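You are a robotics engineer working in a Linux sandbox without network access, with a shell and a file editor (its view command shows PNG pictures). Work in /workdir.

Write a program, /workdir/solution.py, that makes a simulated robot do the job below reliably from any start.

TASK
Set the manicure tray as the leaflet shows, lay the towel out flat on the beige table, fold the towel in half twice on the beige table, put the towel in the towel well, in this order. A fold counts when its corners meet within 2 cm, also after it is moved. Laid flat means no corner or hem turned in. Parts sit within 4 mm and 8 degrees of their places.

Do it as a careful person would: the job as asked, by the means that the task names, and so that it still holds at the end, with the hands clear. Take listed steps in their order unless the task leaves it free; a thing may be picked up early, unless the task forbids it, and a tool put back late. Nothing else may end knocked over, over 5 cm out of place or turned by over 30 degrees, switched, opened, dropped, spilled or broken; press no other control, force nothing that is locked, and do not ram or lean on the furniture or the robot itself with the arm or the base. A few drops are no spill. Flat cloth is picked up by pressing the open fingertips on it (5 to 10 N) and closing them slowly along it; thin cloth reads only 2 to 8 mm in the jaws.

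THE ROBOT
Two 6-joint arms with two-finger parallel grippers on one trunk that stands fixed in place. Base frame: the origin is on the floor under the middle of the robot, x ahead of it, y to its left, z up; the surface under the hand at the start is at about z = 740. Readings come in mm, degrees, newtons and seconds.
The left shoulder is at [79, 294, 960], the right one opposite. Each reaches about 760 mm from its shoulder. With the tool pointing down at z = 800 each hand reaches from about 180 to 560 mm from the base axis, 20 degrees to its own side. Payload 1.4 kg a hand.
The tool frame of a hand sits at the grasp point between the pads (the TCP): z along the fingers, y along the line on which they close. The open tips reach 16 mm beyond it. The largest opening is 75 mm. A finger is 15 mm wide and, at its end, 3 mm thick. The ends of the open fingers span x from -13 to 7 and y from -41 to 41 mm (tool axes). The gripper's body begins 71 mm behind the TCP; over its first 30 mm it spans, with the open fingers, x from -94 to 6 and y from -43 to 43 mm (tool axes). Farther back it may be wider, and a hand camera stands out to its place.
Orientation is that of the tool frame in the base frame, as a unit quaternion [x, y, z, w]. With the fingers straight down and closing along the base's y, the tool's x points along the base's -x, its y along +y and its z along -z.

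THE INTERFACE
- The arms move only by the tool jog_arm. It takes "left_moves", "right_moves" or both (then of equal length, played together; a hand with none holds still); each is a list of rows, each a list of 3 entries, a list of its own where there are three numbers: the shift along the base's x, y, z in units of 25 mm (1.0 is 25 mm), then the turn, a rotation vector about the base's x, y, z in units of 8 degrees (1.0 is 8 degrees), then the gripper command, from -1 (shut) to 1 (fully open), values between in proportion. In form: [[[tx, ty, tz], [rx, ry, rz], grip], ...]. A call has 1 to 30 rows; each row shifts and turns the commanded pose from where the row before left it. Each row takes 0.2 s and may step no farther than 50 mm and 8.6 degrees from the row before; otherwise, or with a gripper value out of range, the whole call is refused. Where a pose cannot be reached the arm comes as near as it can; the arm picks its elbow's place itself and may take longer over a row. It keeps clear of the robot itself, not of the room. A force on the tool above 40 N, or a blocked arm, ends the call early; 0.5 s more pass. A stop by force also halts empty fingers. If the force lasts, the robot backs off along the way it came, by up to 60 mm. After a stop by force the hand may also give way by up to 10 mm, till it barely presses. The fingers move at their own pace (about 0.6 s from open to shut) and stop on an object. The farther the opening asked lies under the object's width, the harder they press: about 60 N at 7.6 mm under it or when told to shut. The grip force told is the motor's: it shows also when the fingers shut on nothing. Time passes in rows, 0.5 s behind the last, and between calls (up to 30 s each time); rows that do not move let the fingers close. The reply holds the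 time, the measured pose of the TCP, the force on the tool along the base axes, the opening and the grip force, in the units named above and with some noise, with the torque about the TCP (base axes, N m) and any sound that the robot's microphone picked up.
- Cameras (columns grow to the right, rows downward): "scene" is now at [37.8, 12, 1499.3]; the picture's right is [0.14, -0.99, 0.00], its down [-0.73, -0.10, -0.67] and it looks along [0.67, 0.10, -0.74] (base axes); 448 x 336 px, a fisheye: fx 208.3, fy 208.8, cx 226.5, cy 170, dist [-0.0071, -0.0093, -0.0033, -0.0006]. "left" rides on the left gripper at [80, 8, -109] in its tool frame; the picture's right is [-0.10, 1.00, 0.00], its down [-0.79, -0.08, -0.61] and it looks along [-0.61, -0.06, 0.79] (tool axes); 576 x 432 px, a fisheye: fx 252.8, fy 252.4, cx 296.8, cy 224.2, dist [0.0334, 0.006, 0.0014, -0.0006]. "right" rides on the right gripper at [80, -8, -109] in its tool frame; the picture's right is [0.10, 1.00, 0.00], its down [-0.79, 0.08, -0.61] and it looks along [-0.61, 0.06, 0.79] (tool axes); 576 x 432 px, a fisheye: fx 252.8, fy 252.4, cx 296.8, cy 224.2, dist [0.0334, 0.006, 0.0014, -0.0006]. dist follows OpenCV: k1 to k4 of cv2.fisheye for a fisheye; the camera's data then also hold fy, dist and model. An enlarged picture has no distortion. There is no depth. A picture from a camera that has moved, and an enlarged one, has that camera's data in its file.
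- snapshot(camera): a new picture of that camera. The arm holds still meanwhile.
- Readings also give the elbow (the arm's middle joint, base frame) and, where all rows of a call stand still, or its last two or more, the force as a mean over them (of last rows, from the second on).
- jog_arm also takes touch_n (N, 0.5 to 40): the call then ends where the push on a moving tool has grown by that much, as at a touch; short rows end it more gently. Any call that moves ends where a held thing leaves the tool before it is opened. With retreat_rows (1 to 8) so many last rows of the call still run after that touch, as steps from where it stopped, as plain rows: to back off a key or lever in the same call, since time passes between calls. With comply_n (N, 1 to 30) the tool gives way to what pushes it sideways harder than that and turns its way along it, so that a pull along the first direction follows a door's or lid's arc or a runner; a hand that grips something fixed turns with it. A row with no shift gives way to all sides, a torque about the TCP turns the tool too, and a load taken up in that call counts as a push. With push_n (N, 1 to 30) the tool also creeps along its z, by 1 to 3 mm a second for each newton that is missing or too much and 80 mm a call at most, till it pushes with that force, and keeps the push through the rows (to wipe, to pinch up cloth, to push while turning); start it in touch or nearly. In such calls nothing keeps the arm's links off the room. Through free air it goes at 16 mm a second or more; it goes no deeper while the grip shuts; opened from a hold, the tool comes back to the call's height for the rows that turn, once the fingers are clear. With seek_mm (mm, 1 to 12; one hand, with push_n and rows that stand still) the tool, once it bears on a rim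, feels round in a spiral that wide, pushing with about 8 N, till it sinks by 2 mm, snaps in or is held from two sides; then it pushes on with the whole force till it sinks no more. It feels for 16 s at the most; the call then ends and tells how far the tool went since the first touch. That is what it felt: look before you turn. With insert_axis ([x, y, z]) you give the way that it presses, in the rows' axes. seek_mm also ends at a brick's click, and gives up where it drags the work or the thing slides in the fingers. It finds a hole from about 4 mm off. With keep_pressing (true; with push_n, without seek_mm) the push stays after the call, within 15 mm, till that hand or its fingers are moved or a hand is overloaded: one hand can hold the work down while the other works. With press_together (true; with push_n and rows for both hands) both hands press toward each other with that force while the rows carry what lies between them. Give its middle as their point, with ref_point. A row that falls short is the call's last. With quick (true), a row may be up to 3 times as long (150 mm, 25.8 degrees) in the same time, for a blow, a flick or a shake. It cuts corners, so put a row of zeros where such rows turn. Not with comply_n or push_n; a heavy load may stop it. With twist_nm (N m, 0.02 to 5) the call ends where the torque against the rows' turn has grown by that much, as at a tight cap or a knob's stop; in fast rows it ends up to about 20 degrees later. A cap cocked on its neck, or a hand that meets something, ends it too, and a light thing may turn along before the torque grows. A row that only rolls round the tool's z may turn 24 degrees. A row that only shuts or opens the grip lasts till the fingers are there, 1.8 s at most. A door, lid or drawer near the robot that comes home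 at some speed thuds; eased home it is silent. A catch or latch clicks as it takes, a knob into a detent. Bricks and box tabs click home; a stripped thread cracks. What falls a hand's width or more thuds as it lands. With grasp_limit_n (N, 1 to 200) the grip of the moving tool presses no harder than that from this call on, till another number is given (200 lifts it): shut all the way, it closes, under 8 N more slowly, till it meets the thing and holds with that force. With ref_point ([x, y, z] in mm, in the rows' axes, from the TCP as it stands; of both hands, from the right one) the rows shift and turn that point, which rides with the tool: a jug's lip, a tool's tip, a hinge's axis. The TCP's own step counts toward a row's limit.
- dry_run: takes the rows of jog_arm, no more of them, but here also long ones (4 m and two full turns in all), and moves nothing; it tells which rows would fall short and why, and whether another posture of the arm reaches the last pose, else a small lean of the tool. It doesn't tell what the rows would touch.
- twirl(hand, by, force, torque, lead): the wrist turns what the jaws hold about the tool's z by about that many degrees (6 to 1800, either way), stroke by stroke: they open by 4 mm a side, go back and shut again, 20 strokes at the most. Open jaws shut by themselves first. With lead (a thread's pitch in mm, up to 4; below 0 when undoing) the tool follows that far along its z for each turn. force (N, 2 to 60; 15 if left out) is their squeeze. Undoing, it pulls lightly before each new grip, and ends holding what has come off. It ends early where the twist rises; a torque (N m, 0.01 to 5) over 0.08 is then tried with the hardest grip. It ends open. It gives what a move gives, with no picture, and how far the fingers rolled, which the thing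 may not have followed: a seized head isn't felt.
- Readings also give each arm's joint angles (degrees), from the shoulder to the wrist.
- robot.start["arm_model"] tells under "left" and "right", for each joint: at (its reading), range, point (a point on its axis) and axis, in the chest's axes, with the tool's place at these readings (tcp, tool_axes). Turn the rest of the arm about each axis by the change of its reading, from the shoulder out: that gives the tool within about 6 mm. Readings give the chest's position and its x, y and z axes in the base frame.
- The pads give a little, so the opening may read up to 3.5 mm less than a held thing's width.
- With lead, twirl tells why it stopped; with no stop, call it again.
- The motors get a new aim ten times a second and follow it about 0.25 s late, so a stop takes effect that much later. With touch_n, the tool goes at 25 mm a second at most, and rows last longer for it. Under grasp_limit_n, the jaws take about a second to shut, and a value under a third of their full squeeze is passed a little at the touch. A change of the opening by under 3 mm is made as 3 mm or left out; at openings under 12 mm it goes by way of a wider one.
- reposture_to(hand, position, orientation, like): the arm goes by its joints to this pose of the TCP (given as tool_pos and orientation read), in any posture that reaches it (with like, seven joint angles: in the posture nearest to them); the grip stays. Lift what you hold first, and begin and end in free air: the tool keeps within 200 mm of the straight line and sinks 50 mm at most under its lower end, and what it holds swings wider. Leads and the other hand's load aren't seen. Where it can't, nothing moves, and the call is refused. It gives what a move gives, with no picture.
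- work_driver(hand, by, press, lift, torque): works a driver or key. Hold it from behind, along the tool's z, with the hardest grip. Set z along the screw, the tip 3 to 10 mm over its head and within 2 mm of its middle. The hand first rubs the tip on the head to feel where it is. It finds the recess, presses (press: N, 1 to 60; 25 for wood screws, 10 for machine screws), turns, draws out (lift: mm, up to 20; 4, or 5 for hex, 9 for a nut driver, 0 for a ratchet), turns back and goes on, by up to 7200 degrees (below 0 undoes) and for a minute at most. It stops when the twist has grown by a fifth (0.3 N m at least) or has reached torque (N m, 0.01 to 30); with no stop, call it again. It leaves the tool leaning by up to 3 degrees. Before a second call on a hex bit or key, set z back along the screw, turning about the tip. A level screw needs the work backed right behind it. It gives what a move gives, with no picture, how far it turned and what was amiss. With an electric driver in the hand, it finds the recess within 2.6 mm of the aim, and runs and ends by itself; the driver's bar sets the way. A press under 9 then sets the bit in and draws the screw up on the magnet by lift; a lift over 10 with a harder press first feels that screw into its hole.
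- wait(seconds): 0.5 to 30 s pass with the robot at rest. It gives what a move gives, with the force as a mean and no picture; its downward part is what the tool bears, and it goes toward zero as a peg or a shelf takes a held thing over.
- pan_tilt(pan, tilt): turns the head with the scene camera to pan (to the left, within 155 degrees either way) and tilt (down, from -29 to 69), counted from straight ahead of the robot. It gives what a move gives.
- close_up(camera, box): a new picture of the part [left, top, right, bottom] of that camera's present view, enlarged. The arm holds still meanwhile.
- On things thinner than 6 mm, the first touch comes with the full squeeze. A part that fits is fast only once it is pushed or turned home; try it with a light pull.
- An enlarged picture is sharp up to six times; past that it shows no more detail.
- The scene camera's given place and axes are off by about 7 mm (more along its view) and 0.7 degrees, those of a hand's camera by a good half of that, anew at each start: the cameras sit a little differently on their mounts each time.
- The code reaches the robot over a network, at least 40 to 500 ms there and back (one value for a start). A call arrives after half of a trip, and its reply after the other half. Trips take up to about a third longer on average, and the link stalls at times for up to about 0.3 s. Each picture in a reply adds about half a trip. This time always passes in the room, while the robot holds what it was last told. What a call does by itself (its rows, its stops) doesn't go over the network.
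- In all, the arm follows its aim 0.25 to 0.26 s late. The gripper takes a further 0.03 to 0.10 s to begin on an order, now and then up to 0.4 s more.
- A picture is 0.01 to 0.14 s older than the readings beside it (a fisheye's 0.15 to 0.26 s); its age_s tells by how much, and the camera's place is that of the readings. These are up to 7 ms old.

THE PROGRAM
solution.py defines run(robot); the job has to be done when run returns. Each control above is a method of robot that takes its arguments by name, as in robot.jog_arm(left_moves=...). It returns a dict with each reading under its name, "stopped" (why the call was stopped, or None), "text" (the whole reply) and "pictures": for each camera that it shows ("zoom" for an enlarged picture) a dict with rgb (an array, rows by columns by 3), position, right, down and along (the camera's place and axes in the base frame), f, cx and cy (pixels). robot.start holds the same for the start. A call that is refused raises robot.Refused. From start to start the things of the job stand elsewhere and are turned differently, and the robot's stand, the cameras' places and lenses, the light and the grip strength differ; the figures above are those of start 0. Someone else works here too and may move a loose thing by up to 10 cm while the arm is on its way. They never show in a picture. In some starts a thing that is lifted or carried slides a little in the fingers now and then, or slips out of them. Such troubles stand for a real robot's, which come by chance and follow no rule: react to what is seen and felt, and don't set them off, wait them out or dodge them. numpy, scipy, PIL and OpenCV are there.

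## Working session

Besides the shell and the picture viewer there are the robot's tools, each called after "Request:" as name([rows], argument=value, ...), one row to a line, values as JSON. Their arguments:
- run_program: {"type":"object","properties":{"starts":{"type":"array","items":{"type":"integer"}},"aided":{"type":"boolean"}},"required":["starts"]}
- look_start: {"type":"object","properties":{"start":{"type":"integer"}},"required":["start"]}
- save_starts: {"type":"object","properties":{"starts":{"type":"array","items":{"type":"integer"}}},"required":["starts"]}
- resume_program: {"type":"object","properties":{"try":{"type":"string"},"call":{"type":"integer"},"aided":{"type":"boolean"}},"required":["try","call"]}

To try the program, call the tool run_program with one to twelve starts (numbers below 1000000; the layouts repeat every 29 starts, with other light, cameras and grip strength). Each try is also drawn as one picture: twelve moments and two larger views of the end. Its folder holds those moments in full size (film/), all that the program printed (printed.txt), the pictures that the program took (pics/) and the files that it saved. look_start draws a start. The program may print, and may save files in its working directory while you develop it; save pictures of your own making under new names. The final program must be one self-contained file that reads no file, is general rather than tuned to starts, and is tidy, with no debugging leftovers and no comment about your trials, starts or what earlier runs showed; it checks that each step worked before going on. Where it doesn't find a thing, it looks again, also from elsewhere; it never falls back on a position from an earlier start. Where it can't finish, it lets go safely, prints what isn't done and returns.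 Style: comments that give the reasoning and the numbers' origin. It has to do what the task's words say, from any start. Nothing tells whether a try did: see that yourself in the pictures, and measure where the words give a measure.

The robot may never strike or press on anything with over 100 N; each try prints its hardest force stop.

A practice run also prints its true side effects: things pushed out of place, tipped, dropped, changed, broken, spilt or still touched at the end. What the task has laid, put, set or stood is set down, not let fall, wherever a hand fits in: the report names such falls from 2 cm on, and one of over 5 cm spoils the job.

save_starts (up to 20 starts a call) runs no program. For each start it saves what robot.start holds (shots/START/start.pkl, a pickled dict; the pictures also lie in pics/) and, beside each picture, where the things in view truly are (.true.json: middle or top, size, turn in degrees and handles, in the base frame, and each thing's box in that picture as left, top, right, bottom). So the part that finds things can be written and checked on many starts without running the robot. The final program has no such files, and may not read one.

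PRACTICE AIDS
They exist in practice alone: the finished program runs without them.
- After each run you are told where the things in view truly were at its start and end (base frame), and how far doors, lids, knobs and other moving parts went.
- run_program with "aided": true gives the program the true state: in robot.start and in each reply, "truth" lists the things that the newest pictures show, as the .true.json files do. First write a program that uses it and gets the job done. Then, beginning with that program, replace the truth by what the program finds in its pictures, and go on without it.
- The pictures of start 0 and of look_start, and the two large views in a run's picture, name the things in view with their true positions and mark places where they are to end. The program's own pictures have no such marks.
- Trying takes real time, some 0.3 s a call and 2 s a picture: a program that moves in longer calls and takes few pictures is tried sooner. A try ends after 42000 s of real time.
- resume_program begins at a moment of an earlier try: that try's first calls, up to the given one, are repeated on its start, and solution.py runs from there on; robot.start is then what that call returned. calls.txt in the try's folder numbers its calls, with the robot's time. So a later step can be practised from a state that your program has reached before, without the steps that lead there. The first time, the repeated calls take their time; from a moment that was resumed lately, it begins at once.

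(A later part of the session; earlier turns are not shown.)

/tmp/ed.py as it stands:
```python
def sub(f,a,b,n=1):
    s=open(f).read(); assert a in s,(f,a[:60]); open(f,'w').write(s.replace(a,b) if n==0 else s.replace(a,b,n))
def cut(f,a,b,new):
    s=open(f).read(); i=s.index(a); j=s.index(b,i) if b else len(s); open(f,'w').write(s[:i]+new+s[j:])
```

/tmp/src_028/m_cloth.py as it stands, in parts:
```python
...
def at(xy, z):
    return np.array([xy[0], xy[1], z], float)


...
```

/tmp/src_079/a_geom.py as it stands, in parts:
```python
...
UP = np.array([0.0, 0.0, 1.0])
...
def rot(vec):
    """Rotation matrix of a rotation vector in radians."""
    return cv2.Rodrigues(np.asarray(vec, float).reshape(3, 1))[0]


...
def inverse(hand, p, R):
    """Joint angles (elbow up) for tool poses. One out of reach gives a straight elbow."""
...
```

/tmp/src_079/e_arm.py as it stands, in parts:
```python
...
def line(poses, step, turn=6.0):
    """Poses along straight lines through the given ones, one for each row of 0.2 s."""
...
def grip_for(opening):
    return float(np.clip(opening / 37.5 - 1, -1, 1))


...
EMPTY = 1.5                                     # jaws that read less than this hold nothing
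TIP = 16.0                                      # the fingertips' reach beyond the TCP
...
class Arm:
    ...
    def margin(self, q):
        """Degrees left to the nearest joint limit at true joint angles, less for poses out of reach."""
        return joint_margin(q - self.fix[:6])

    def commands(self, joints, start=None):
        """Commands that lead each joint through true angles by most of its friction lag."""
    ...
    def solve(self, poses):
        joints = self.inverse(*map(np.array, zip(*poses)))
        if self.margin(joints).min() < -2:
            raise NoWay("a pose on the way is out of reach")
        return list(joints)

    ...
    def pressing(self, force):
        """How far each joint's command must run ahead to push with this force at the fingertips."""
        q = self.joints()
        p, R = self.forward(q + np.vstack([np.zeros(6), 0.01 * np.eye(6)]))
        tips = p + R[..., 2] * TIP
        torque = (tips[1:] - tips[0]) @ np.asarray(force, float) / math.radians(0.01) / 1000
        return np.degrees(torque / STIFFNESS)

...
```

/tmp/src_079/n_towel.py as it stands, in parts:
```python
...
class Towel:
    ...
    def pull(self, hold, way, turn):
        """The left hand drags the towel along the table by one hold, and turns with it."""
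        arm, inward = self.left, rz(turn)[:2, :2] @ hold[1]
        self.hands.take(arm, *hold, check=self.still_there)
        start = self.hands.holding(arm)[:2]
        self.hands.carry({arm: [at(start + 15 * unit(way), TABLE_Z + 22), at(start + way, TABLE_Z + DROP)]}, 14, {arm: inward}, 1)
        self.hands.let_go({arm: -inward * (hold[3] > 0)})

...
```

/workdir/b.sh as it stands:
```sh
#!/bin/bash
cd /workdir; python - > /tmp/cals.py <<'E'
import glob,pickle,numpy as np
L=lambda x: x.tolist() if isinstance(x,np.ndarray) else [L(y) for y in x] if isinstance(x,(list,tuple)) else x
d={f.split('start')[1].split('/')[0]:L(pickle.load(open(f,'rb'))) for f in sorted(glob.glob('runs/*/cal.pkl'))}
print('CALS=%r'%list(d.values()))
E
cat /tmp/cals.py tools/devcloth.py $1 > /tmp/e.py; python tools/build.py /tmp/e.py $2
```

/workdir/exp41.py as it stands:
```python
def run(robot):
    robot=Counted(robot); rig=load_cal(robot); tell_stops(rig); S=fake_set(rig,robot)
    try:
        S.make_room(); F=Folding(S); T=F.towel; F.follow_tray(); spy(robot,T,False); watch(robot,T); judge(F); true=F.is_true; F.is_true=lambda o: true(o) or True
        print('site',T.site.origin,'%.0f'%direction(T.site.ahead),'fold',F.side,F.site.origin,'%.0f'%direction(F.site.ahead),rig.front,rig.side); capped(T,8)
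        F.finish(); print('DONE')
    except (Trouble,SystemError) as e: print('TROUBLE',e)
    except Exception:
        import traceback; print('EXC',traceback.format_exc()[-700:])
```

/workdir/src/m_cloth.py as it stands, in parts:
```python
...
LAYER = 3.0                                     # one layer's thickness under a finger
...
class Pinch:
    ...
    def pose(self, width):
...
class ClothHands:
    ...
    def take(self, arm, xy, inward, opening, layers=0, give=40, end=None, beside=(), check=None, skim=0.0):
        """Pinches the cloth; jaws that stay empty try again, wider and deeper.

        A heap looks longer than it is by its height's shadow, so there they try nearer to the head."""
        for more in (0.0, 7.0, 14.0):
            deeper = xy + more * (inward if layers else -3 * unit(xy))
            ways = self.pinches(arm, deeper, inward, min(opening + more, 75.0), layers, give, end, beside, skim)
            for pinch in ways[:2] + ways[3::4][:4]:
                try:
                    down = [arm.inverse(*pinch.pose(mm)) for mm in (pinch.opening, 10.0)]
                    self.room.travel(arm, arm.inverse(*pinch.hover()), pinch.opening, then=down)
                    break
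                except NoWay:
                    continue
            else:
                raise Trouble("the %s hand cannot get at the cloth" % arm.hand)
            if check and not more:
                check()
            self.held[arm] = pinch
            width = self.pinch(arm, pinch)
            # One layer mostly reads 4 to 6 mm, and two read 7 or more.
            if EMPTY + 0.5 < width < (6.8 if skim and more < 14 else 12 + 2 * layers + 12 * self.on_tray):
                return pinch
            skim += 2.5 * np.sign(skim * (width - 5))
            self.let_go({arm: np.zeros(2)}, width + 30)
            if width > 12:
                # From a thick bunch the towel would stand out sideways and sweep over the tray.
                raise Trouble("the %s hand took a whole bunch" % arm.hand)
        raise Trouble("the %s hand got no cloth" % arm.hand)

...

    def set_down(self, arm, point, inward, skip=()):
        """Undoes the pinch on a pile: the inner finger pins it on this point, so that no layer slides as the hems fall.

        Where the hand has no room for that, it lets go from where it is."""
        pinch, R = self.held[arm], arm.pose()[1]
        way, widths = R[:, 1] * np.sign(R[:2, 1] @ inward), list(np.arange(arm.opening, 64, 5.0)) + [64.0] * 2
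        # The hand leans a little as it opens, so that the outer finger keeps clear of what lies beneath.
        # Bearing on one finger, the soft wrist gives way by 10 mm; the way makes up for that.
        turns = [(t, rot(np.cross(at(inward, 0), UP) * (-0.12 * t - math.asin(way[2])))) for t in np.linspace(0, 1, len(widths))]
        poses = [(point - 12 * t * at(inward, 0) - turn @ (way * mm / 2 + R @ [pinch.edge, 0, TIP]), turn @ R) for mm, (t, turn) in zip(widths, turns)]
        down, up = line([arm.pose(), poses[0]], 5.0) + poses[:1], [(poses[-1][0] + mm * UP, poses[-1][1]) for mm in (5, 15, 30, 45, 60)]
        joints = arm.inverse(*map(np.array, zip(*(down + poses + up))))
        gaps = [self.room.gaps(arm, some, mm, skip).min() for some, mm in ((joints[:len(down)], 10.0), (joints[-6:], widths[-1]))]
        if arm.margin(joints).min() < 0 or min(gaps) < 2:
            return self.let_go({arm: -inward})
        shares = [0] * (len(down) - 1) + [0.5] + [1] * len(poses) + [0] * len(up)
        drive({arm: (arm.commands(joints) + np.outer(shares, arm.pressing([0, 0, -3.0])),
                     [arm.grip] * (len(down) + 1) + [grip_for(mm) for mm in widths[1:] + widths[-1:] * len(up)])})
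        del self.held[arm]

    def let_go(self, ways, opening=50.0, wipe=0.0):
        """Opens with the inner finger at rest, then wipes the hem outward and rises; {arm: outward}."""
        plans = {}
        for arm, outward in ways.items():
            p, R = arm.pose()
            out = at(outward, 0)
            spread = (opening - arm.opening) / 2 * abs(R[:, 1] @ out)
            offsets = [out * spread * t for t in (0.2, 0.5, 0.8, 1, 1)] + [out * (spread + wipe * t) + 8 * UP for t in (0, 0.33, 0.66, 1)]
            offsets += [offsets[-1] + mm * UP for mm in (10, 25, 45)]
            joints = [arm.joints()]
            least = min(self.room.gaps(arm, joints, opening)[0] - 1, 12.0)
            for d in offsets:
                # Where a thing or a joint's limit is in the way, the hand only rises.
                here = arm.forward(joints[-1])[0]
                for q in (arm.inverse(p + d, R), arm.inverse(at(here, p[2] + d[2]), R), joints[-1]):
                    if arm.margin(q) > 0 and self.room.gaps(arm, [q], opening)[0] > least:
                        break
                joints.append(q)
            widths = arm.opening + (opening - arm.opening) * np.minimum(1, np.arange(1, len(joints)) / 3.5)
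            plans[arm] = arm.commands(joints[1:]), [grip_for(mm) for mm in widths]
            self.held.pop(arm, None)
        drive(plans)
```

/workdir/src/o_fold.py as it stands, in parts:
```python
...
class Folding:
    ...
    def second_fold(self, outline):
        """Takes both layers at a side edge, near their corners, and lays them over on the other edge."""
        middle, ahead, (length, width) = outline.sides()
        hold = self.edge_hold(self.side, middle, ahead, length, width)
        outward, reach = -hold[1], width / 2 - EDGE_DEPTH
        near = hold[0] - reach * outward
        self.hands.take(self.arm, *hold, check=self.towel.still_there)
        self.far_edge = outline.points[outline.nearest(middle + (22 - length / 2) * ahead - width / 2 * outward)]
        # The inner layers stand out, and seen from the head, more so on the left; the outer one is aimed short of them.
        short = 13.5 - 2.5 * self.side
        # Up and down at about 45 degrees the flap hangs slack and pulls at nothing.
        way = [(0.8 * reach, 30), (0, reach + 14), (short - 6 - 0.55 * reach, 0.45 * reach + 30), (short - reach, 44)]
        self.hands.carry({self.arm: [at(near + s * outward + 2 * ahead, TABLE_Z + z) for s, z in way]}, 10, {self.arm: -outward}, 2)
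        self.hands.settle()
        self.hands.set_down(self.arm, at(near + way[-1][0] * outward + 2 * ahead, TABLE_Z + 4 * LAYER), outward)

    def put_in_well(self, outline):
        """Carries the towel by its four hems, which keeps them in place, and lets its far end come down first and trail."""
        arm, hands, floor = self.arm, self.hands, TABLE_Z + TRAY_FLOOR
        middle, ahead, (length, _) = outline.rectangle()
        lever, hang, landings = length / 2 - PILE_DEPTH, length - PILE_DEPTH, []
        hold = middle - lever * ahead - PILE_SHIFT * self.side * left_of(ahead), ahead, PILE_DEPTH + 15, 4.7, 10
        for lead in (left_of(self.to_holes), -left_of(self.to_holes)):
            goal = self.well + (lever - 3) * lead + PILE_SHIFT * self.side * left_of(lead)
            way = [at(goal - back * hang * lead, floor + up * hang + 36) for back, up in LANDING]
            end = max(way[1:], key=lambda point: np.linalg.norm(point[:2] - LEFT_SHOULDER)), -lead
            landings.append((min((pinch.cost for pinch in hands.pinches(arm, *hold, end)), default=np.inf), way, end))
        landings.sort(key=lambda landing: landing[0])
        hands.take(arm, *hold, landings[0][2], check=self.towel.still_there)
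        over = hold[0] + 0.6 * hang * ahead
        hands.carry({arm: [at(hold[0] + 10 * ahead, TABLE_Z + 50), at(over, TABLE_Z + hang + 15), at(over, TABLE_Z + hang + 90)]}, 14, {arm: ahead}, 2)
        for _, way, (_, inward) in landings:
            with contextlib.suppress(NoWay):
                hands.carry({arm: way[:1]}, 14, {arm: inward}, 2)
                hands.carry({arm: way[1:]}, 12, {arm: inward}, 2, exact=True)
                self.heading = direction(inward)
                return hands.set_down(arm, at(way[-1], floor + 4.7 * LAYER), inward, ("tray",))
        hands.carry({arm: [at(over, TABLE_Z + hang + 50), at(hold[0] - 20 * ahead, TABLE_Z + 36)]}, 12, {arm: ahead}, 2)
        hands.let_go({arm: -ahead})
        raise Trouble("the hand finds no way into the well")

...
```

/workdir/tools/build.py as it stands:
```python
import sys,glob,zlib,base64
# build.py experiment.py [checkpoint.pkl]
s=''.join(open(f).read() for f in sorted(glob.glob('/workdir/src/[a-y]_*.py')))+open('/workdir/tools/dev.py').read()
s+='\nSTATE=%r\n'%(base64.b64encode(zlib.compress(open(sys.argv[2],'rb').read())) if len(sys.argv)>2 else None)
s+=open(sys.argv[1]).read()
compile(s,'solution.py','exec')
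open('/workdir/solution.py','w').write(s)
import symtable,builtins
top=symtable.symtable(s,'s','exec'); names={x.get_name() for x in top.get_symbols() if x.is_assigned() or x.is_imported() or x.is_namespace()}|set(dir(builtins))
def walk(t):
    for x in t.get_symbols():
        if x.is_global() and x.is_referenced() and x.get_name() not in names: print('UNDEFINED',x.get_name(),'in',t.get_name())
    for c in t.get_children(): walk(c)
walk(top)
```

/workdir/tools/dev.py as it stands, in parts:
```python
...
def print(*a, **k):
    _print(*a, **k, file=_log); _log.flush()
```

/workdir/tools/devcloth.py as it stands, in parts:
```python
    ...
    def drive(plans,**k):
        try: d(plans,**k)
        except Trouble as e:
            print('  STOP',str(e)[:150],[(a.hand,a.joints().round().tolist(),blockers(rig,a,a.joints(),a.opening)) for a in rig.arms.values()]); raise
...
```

```bash
cd /workdir && cat tools/devcloth.py | head -150; cat exp30.py | head -120
```

```text
def show(robot,rig,tag,zoom=True):
    rig.overview(); t=robot.truth['towel']; c=np.array(t['own_corners'])
    if zoom:
        m=np.array(t['centre'],float); rig.close_view(m+np.array([[-200,-200,0],[200,200,0],[-200,200,0],[200,-200,0]]))
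    print(tag,'call',robot.n,'t',robot.t,c.astype(int).tolist(),'open',t['lies_open'],'top',t['top_z'],'sides',np.linalg.norm(c-np.roll(c,-1,0),axis=1).astype(int))
    return np.array([mine(rig,robot,p) for p in c])
def mine(rig,robot,p):
    t=robot.truth['manicure tray']; return rz(rig.tray[2]-t['yaw'])@(np.array(p,float)-[t['centre'][0],t['centre'][1],0])+[rig.tray[0],rig.tray[1],0]
def P(*a): return np.array(a,float)
def pinch(a,xy,R,opening=38,force=5,z=757):
    g=np.r_[xy[:2],z+40]; g0=opening/37.5-1
    a.through([(g+[0,0,50],R),(g,R)],grip=g0); a.settle(g,R,mm=2,tries=2)
    a.through([(np.r_[g[:2],z],R)],step=8,still=1)
    base=a.q+a.lag; d=a.pressing([0,0,-force])
    a._send([base+d*.5,base+d,base+d]+[base+d]*10,[g0]*3+list(np.linspace(g0,-1,8))+[-1,-1]); print('pinch',a.pose()[0],a.force,a.opening)
def load_cal(robot):
    rig=Rig(robot)
    for l,r,fix,head,tray in CALS:
        if np.linalg.norm(np.r_[l,r]-np.r_[robot.start['left_tool_pos'],robot.start['right_tool_pos']])<3:
            for a,f in zip(rig.arms.values(),fix): a.set_fix(np.array(f))
            rig.head_fix=tuple(np.array(h) for h in head); robot.pan_tilt(pan=0,tilt=60)
            rig.rest_both()
            rig.overview(); rig.set_tray(np.array(tray)); rig.find_table(); return rig
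    rig.calibrate(); checkpoint(robot,'cal',rig)
    pickle.dump((robot.start['left_tool_pos'],robot.start['right_tool_pos'],[a.fix for a in rig.arms.values()],rig.head_fix,rig.tray),open('cal.pkl','wb'))
    return rig
_n=[0]
def seen(robot,T,tag,o=None):
    o=o or T.look(); t=robot.truth['towel']; c=np.array([mine(T.rig,robot,p) for p in t['own_corners']])
    print(tag,'call',robot.n,'t',int(robot.t),c.astype(int).tolist(),'open',t['lies_open'],'top',t['top_z'],'sides',np.linalg.norm(c-np.roll(c,-1,0),axis=1).astype(int),'area',int(o.area/100),'rect',o.rectangle()[2].round())
    D=spatial.distance.pdist(c[:,:2])
    if 'fold' in tag or 'well' in tag: n=o.rectangle()[1]; print('   GAPS',D.round(),((c-c[c[:,2].argmin()])[:,:2]@np.c_[n,left_of(n)]).round().astype(int).tolist(),c[:,2].astype(int))
    im=T.plan.rgb.copy(); px=lambda p: tuple(T.plan.to_px(p).round().astype(int).tolist())
    for t in o.tips(): cv2.line(im,px(t.xy-4*t.inward),px(t.xy-16*t.inward),(0,255,0) if t.crisp else (255,255,0),2)
    for k,p in enumerate(c): cv2.circle(im,px(p),3+3*k,(255,0,0),1)
    im=np.ascontiguousarray(im.transpose(1,0,2)[::-1,::-1]); im=cv2.resize(im,None,fx=.7,fy=.7,interpolation=cv2.INTER_AREA); cv2.putText(im,tag,(3,14),0,.5,(255,255,255),1)
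    _n[0]+=1; cv2.imwrite('t%02d.png'%_n[0],im[...,::-1]); pickle.dump((T.plan.rgb,T.plan.low,o.points,c),open('t%02d.pkl'%_n[0],'wb'))
    return o,c
def corners(robot,rig): return np.array([mine(rig,robot,p) for p in robot.truth['towel']['own_corners']])
def rescue(T,e):
    print(' TROUBLE',e)
    for a in (T.left,T.right):
        p,R=a.pose()
        if p[2]<1150:
            a.jaws(40)
            try: a.through([(p+40*UP,R)])
            except Trouble: pass
def true_solids(rig,robot):
    for n,t in robot.truth.items():
        if n in ('manicure tray','towel','beige table','towel well') or 'centre' not in t: continue
        c=mine(rig,robot,t['centre']); s=np.array(t['size'])/2
        if t.get('tilt',0)>5: s[:]=s.max()
        rig.room.solids[n]=Solid(c,rz(t['yaw']),s)
    R,p=tray_pose(rig.tray)
    for n,h in dict(lotion=99,cleanser=84,block=85,file=110,cup=42,jar=44,pot=36,pusher=112).items():
        x,y,r,_=HOLES[n]; rig.room.solids['set '+n]=Solid(p+R@[x,y,6+h/2],R,[r+2,r+2,h/2],True)
def film(rig,tag):
    v=rig.overview(); im=cv2.resize(v.rgb[90:336,60:300],None,fx=1.5,fy=1.5,interpolation=cv2.INTER_CUBIC); cv2.putText(im,tag,(3,14),0,.5,(255,255,255),1)
    _n[0]+=1; cv2.imwrite('t%02d.png'%_n[0],im[...,::-1])
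def fences(a,b): m=at((a[:2]+b[:2])/2,0); return (m,unit(at(a[:2]-b[:2],0))),(m,unit(at(b[:2]-a[:2],0)))
def handpic(a,tag,size=60):
    v=a.look(); p,R=a.pose(); z=a.look_closely(v,p+R[:,2]*14+np.array([[size,0,0],[-size,0,0],[0,size,0],[0,-size,0]]),0)
    im=cv2.resize(z.rgb,(380,380),interpolation=cv2.INTER_AREA); cv2.putText(im,tag,(3,14),0,.5,(255,255,255),1)
    _n[0]+=1; cv2.imwrite('t%02d.png'%_n[0],im[...,::-1])

def spy(robot,T,pics=True):
    look=T.look; H=T.hands; pinch=H.pinch; k=[0]
    def look2(*a):
        o=look(*a); seen(robot,T,str(getattr(T,'last',None)),o); k[0]+=1; checkpoint(robot,'%d'%robot.n,T.rig); return o
    def pinch2(a,p,*args):
        w=pinch(a,p,*args); print(' pinch',a.hand,p.xy,'L',p.layers,'op',p.opening,'cost %.0f yaw %.0f tilt %.0f'%(p.cost,direction(p.R[:,1])-90,math.degrees(math.acos(min(1,-p.R[2,2])))),'->',w)
        if pics and p.layers: handpic(a,'%s L%d %.1f'%(a.hand,p.layers,w))
        return w
    T.look=look2; H.pinch=pinch2
def blockers(rig,arm,q,op=50,lim=45):
    C,r=arm_shapes(arm,[q],op); c=C[0,0]; out={n:(round((s.distance(c)-r).min()),int((s.distance(c)-r).argmin())) for n,s in list(rig.room.solids.items())+[('body%d'%k,b) for k,b in enumerate(rig.room.body)] if (s.distance(c)-r).min()<lim}
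    g=gaps_between((C,r),rig.room.other_arm(arm))[0]
    if g<lim: out['arm']=round(g)
    return out
def tell_stops(rig):
    global drive
    d=drive
    def drive(plans,**k):
        try: d(plans,**k)
        except Trouble as e:
            print('  STOP',str(e)[:150],[(a.hand,a.joints().round().tolist(),blockers(rig,a,a.joints(),a.opening)) for a in rig.arms.values()]); raise
def watch(robot,T):
    H=T.hands; let_go=H.let_go; carry=H.carry; last={}
    def carry2(ways,*a,**k):
        carry(ways,*a,**k)
        inward=a[1] if len(a)>1 else None
        for arm,w in ways.items():
            R=arm.pose()[1]; W=H.held[arm].turned(inward[arm]) if inward else R
            last[arm]='%s miss %s slant %.0f yaw %.0f'%(arm.hand[0],(H.holding(arm)-w[-1]).round().astype(int).tolist(),math.degrees(math.acos(min(1,R[2]@W[2]))),wrap(direction(R[:,1])-direction(W[:,1])))
    def let2(ways,*a,**k):
        if getattr(T,'last','') in ('first_fold','second_fold','put_in_well','lay_flat'):
            T.rig.overview(); print('  let',[last.get(x) for x in ways],[H.holding(x)[:2].round().astype(int).tolist() for x in ways],corners(robot,T.rig).round().astype(int).tolist())
        let_go(ways,*a,**k)
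    set_down=H.set_down
    def set2(arm,*a,**k):
        T.rig.overview(); print('  let',[last.get(arm)],[H.holding(arm)[:2].round().astype(int).tolist()],corners(robot,T.rig).round().astype(int).tolist())
        H.let_go=lambda *a,**k:(print('  DROPPED'),let_go(*a,**k))
        try: set_down(arm,*a,**k)
        finally: H.let_go=let2
    H.carry=carry2; H.let_go=let2; H.set_down=set2
def capped(T,N):
    look=T.look; n=[0]
    def f(*a):
        o=look(*a); n[0]+=1
        if n[0]>=N and T.last!='put_in_well': raise SystemError('cap')
        return o
    T.look=f
def slide(T,xy,vec,force,top=7,opening=40):
    a=T.left; R=tool_R(wrap(direction(vec),180),0); p=at(xy,TABLE_Z+TIP+top)
    T.rig.room.travel(a,a.inverse(p+45*UP,R),opening); a.through([(p+12*UP,R)],step=12); a.settle(p+12*UP,R,mm=1.5,tries=2)
    way=a.commands(a.solve(line([a.pose(),(p,R)],4.0))); push=a.pressing([0,0,-force])
    drive({a:(way+[way[-1]+push*k for k in (.5,1,1)],[a.grip]*(len(way)+3))}); p0=a.pose()[0]; f0=a.force; aim=np.zeros(2); log=[]
    for _ in range(4):
        miss=vec-(a.pose()[0]-p0)[:2]
        if np.linalg.norm(miss)<1.5: break
        way=a.commands(a.solve(line([(p+at(aim,0),R),(p+at(aim+miss,0),R)],3.0)),a.inverse(p+at(aim,0),R)); aim=aim+miss
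        drive({a:([q+push for q in way+way[-1:]*2],[a.grip]*(len(way)+2))}); log.append((a.pose()[0]-p0).round(1).tolist())
    here=a.pose()[0]; a.through([(here+10*UP,R),(here+45*UP,R)],step=5)
    print(' slide',xy,vec,force,'z %.1f'%(p0[2]-TABLE_Z-TIP),f0,log)
NAMES=dict(cleanser='cleanser bottle',lotion='hand lotion bottle',file='salon file',block='shine block',jar='cuticle cream jar',cup='soaking cup',pusher='cuticle pusher',pot='dappen pot')
def pack(s): return dict(view=s.view.__dict__,table=s.table,doubt=s.doubt,fingers=s.fingers and (s.fingers[0].__dict__,s.fingers[1].astype(np.uint8)))
def pose_of(t): return t and (t.p,t.R,t.quality)
def record(robot,S,keep=True):
    F=S.finder; rig=S.rig; n=[0]; cur={}
    def dump(tag,**d):
        n[0]+=1
        if keep: pickle.dump(dict(d,solids={k:v.__dict__ for k,v in rig.room.solids.items()},tray=rig.tray,front=rig.front,side=rig.side,truth=dict(robot.truth)),open('r%03d_%s.pkl'%(n[0],tag),'wb'))
    def wrap_(o,name,f):
        g=getattr(o,name); setattr(o,name,lambda *a,**k: f(g,*a,**k))
    def vs(name,p):
        t=robot.truth[NAMES[name]]; return '%s tilt %.0f/%d q %.2f'%((p.middle-mine(rig,robot,t['centre'])).round().astype(int).tolist(),p.tilt,t['tilt'],p.quality) if p else None
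    def search(g,name,sights,low,high):
        p=g(name,sights,low,high)
        if cur.get('sights') is not sights: cur['sights']=sights; dump('survey',sights=[pack(s) for s in sights],low=low,high=high)
        t=robot.truth[NAMES[name]]
        if n[0]>1 or not p or p.quality<.4 or abs(p.tilt-t['tilt'])>5 or np.linalg.norm(p.middle-mine(rig,robot,t['centre']))>9: print(' found',name,vs(name,p))
        return p
    wrap_(F,'search',search)
    def closer(g,*a): cur['close']=g(*a); return cur['close']
    wrap_(F,'closer',closer)
    def look_again(g,arm,name,s):
        before=F.parts[name]; p=None
        try: p=g(arm,name,s); return p
        finally:
            dump('pick_'+name,sight=pack(cur['close']),guess=pose_of(before),found=pose_of(p),tool=arm.pose())
def run(robot):
    # the real run(), with logging
    robot=Counted(robot); G=globals(); box={}
    cal=Rig.calibrate; si=Setting.__init__; fi=Folding.__init__; ft=Folding.choose_site
    def calibrate(rig): cal(rig); tell_stops(rig); print('calibrated t %d'%robot.t)
    def s_init(S,rig): si(S,rig); record(robot,S,False); box['S']=S
    def f_init(F,S):
        report(robot,S); fi(F,S); T=F.towel; spy(robot,T,False); watch(robot,T); capped(T,CAP); judge(F); box['T']=T
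    def site(F):
        r=ft(F); T=F.towel; print('site',T.site.origin,'%.0f'%direction(T.site.ahead),'fold',r[0],r[1].origin,'%.0f'%direction(r[1].ahead),F.rig.front,F.rig.side); return r
    Rig.calibrate=calibrate; Setting.__init__=s_init; Folding.__init__=f_init; Folding.choose_site=site
    try: main(robot)
    except SystemError: print('CAP')
    except Exception:
        import traceback; print('EXC',traceback.format_exc()[-900:])
    if 'S' in box: report(robot,box['S'])
CAP=26
```

```bash
cd /workdir && cp -r src /tmp/src_082 && python - <<'E'
import sys; sys.path.insert(0,'/tmp')
from ed import *
f='src/m_cloth.py'
sub(f,'''        except Trouble:
            if arm.opening >= EMPTY:
                raise
        return arm.opening
''','''        except Trouble:
            if arm.opening > 0.65 * pinch.opening:
                raise
            # Cloth that bunches under the tips has stopped the hand, so the jaws go on closing a little higher up.
            widths = [mm for mm in widths if mm < arm.opening + EMPTY]
            closing = arm.commands(arm.solve([(p + 3 * UP, R) for p, R in map(pinch.pose, widths)]))
            drive({arm: (closing, [grip_for(mm) for mm in widths])})
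        return arm.opening
''')
sub(f,'''            # One layer mostly reads 4 to 6 mm, and two read 7 or more.
            if EMPTY + 0.5 < width <''','''            # One layer mostly reads 4 to 6 mm, two read 7 or more, and four 9 or more.
            if (8.5 if layers > 4 and not more else EMPTY + 0.5) < width <''')
cut(f,'    def set_down(self','    def let_go(','''    def set_down(self, arm, point, inward, pull=0.0, skip=()):
        """Undoes the pinch on a pile: the inner finger pins it on this point, so that no layer slides as the hems fall.

        Meanwhile the hand moves outward by pull. Where it has no room for all that, it lets go from where it is."""
        pinch, R = self.held[arm], arm.pose()[1]
        way, widths = R[:, 1] * np.sign(R[:2, 1] @ inward), list(np.arange(arm.opening, 64, 5.0)) + [64.0] * 2
        # The hand leans as it opens, so that the outer finger keeps clear of what lies beneath.
        for first, last in ((0.0, 0.12), (0.1, 0.25), (0.25, 0.4), (-0.1, 0.04)):
            turns = [(t, rot(np.cross(at(inward, 0), UP) * (-first - (last - first) * t - math.asin(way[2])))) for t in np.linspace(0, 1, len(widths))]
            poses = [(point - pull * t * at(inward, 0) - turn @ (way * mm / 2 + R @ [pinch.edge, 0, TIP]), turn @ R) for mm, (t, turn) in zip(widths, turns)]
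            down, up = line([arm.pose(), poses[0]], 5.0) + poses[:1], [(poses[-1][0] + mm * UP, poses[-1][1]) for mm in (5, 15, 30, 45, 60)]
            joints = arm.inverse(*map(np.array, zip(*(down + poses + up))))
            gaps = [self.room.gaps(arm, some, mm, skip).min() for some, mm in ((joints[:len(down)], 10.0), (joints[-6:], widths[-1]))]
            print("   setdown", first, last, arm.margin(joints).round(), np.round(gaps))
            if arm.margin(joints).min() >= 0 and min(gaps) >= 2:
                break
        else:
            return self.let_go({arm: -inward})
        shares = [0] * (len(down) - 1) + [0.5] + [1] * len(poses) + [0] * len(up)
        drive({arm: (arm.commands(joints) + np.outer(shares, arm.pressing([0, 0, -3.0])),
                     [arm.grip] * (len(down) + 1) + [grip_for(mm) for mm in widths[1:] + widths[-1:] * len(up)])})
        del self.held[arm]

''')
f='src/o_fold.py'
sub(f,'short = 13.5 - 2.5 * self.side','short = 12.5 - 2.5 * self.side')
sub(f,'near + s * outward + 2 * ahead','near + s * outward')
sub(f,'near + way[-1][0] * outward + 2 * ahead','near + way[-1][0] * outward')
sub(f,'''                return hands.set_down(arm, at(way[-1], floor + 4.7 * LAYER), inward, ("tray",))''','''                # Bearing on one finger, the soft wrist gives way by some 12 mm, which would push slack into the top layer.
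                return hands.set_down(arm, at(way[-1], floor + 4.7 * LAYER), inward, 12.0, ("tray",))''')
E
grep -B3 -A0 DROPPED runs/082_*/log.txt | grep -E "let|pinch" | cut -c1-170; sed -n 150,260p tools/devcloth.py; cat exp.py | head -30
```

```text
runs/082_start10/log.txt- pinch left [373.5 316.9] L 4.7 op 73.0 cost 31 yaw -92 tilt 0 -> 12.1
runs/082_start10/log.txt-  let ['l miss [-8, 13, -10] slant 8 yaw -1'] [[345, -144]] [[311, -166, 784], [296, -144, 813], [306, -138, 812], [316, -164, 768]]
runs/082_start18/log.txt- pinch left [375.7 303.9] L 4.7 op 73.0 cost 33 yaw -92 tilt 0 -> 12.1
runs/082_start18/log.txt-  let ['l miss [0, 5, 0] slant 10 yaw -1'] [[358, -121]] [[320, -136, 790], [322, -115, 826], [327, -105, 829], [327, -123, 776]]
runs/082_start2/log.txt- pinch left [392.8 348. ] L 4.7 op 73.0 cost 20 yaw 88 tilt 30 -> 12.2
runs/082_start2/log.txt-  let ['l miss [-1, 2, -2] slant 9 yaw 1'] [[424, -156]] [[435, -186, 797], [426, -185, 824], [419, -174, 816], [435, -181, 782]]
runs/082_start20/log.txt- pinch left [386.7 272.8] L 2 op 58.0 cost 0 yaw -2 tilt 0 -> 8.8
runs/082_start20/log.txt-  let ['l miss [-1, 1, 1] slant 0 yaw -0'] [[382, 106]] [[312, 102, 812], [319, 59, 752], [312, 69, 743], [346, 150, 775]]
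runs/082_start22/log.txt- pinch left [360.8 219. ] L 4.7 op 73.0 cost 5 yaw -90 tilt 0 -> 12.9
runs/082_start22/log.txt-  let ['l miss [-1, 3, 2] slant 0 yaw -2'] [[401, -53]] [[453, -48, 807], [454, -57, 794], [448, -57, 778], [437, -45, 833]]
runs/082_start23/log.txt- pinch left [387.8 243.6] L 2 op 58.0 cost 0 yaw 1 tilt 0 -> 8.2
runs/082_start23/log.txt-  let ['l miss [0, -1, 2] slant 1 yaw 0'] [[393, 66]] [[326, 42, 790], [333, 16, 749], [322, 31, 743], [352, 107, 774]]
runs/082_start23/log.txt- pinch left [334.3  67.9] L 4.7 op 73.0 cost 50 yaw -93 tilt 38 -> 12.1
runs/082_start23/log.txt-  let ['l miss [-2, 9, -3] slant 6 yaw -5'] [[516, -133]] [[547, -133, 825], [564, -157, 796], [551, -142, 779], [544, -131, 836]]
runs/082_start27/log.txt- pinch left [411.4 451.7] L 2 op 58.0 cost 2 yaw -7 tilt 10 -> 8.0
runs/082_start27/log.txt-  let ['l miss [0, 0, 1] slant 0 yaw 0'] [[394, 287]] [[356, 310, 804], [318, 255, 743], [325, 242, 747], [327, 279, 816]]
runs/082_start28/log.txt- pinch left [372.8 383.1] L 4.7 op 73.0 cost 10 yaw -93 tilt 10 -> 13.0
runs/082_start28/log.txt-  let ['l miss [-2, 3, 0] slant 0 yaw -2'] [[300, -111]] [[272, -132, 791], [260, -115, 823], [265, -103, 814], [281, -122, 779]]
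runs/082_start9/log.txt- pinch left [389.  204.3] L 2 op 58.0 cost 0 yaw 5 tilt 0 -> 6.2
runs/082_start9/log.txt-  let ['l miss [2, -4, -1] slant 10 yaw 0'] [[375, 372]] [[310, 418, 749], [305, 364, 809], [330, 332, 777], [306, 406, 743]]
            dump('pick_'+name,sight=pack(cur['close']),guess=pose_of(before),found=pose_of(p),tool=arm.pose())
            print('  look',p and '%s tilt %.0f q %.2f'%(p.middle-before.middle,p.tilt,p.quality))
    wrap_(S,'look_again',look_again)
    def pick(g,name,m):
        cur['name']=name; z=m.part.R.T@m.pose[1]
        print(name,'t %d call %d'%(robot.t,robot.n),m.arm.hand,'cost %.0f lean %.0f width %.0f/%.0f'%(m.cost,math.degrees(math.atan2(-z[2,0],-z[2,2])),m.width,m.opening),'STOP%d'%m.goal.tilt if np.linalg.norm(m.goal.p-S.hole(name).p)>1 else ''); return g(name,m)
    wrap_(S,'pick',pick)
    for a in rig.arms.values():
        def jaws(g,o,*x,**k):
            w=g(o,*x,**k)
            if o==0 and 'name' in cur and k.get('grasp_limit_n',0)<30: print('  grip',w)
            return w
        wrap_(a,'jaws',jaws)
    def see_held(g,arm):
        before=S.held; s=g(arm); h=S.held; dump('held_'+cur['name'],sight=pack(cur['close']),guess=pose_of(before),found=pose_of(h),tool=arm.pose(),opening=arm.opening,filled=S.filled()); turn=np.degrees(rotvec(h.R@before.R.T))
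        if h is before or np.linalg.norm(h.p-before.p)>2.5 or np.linalg.norm(turn)>3: print('  held op %.1f'%arm.opening,'foot',h.p-before.p,'turn',turn,'SAME' if h is before else '')
        return s
    wrap_(S,'see_held',see_held)
    def see_tray(g,sight,name):
        fit=fit_tray(sight.view,rig.tray,S.filled()+[name],near=True); R,p=sight.view.R@fit.R,sight.view.p+sight.view.R@fit.t; d=S.hole(name,(R,p)).p-S.hole(name).p
        if fit.count<100 or fit.share<.55 or np.linalg.norm(d)>3: print('  tray n %d share %.2f'%(fit.count,fit.share),d)
        return g(sight,name)
    wrap_(S,'see_tray',see_tray)
    def lower(g,arm,p,R):
        ok=g(arm,p,R); print('  lower','P'*ok[1],arm.pose()[0]-p); return ok
    wrap_(S,'lower',lower)
    def footed(g,part,sights):
        p=g(part,sights); name=[n for n in SHAPES if SHAPES[n] is part.shape][0]
        if name=='file' or p.quality<.3:
            dump('set_'+name,sight=pack(sights[0]),guess=pose_of(part),found=pose_of(p)); t=robot.truth[NAMES[name]]
            print('   true',name,(mine(rig,robot,t['centre'])-S.hole(name).middle).round(1),t['tilt'])
        return p
    wrap_(F,'footed',footed)
def report(robot,S):
    S.rig.rest_both(); S.rig.overview(); S.rig.close_view(S.rig.tray_corners(),12); out=[]
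    for n in ORDER:
        t=robot.truth[NAMES[n]]; d=mine(S.rig,robot,t['centre'])-S.hole(n).middle
        if np.linalg.norm(d)>3.5 or t['tilt']>5: out.append((n,d.round().tolist(),t['tilt']))
    print('PARTS t %d'%robot.t,'OK' if not out else out)
def fake_set(rig,robot):
    S=Setting(rig); true_solids(rig,robot); S.finder.find_board()
    for k in [k for k in rig.room.solids if k.startswith('set ') or k=='manicure board']: del rig.room.solids[k]
    for n in ORDER: S.finder.note(n,S.hole(n))
    return S

def judge(F,force=0):
    true=F.is_true; left=[force]
    def is_true(o):
        v=F.first_fold_error(o) if F.folds==1 else F.second_fold_gap(o); aim=F.aim; ok=true(o)
        print('  judge fold',F.folds,'%.1f'%v,'aim %.1f'%aim,ok)
        if ok and F.folds==2 and left[0]: left[0]-=1; print('  judge FORCED'); return False
        return ok
    F.is_true=is_true
_choose=Folding.choose
def _choose2(F,*a):
    r=_choose(F,*a); F.towel.last=r and r[0].__name__; return r
Folding.choose=_choose2cat: exp.py: No such file or directory
```

```bash
cd /workdir && ./b.sh exp41.py
```

```text
(no output)
```

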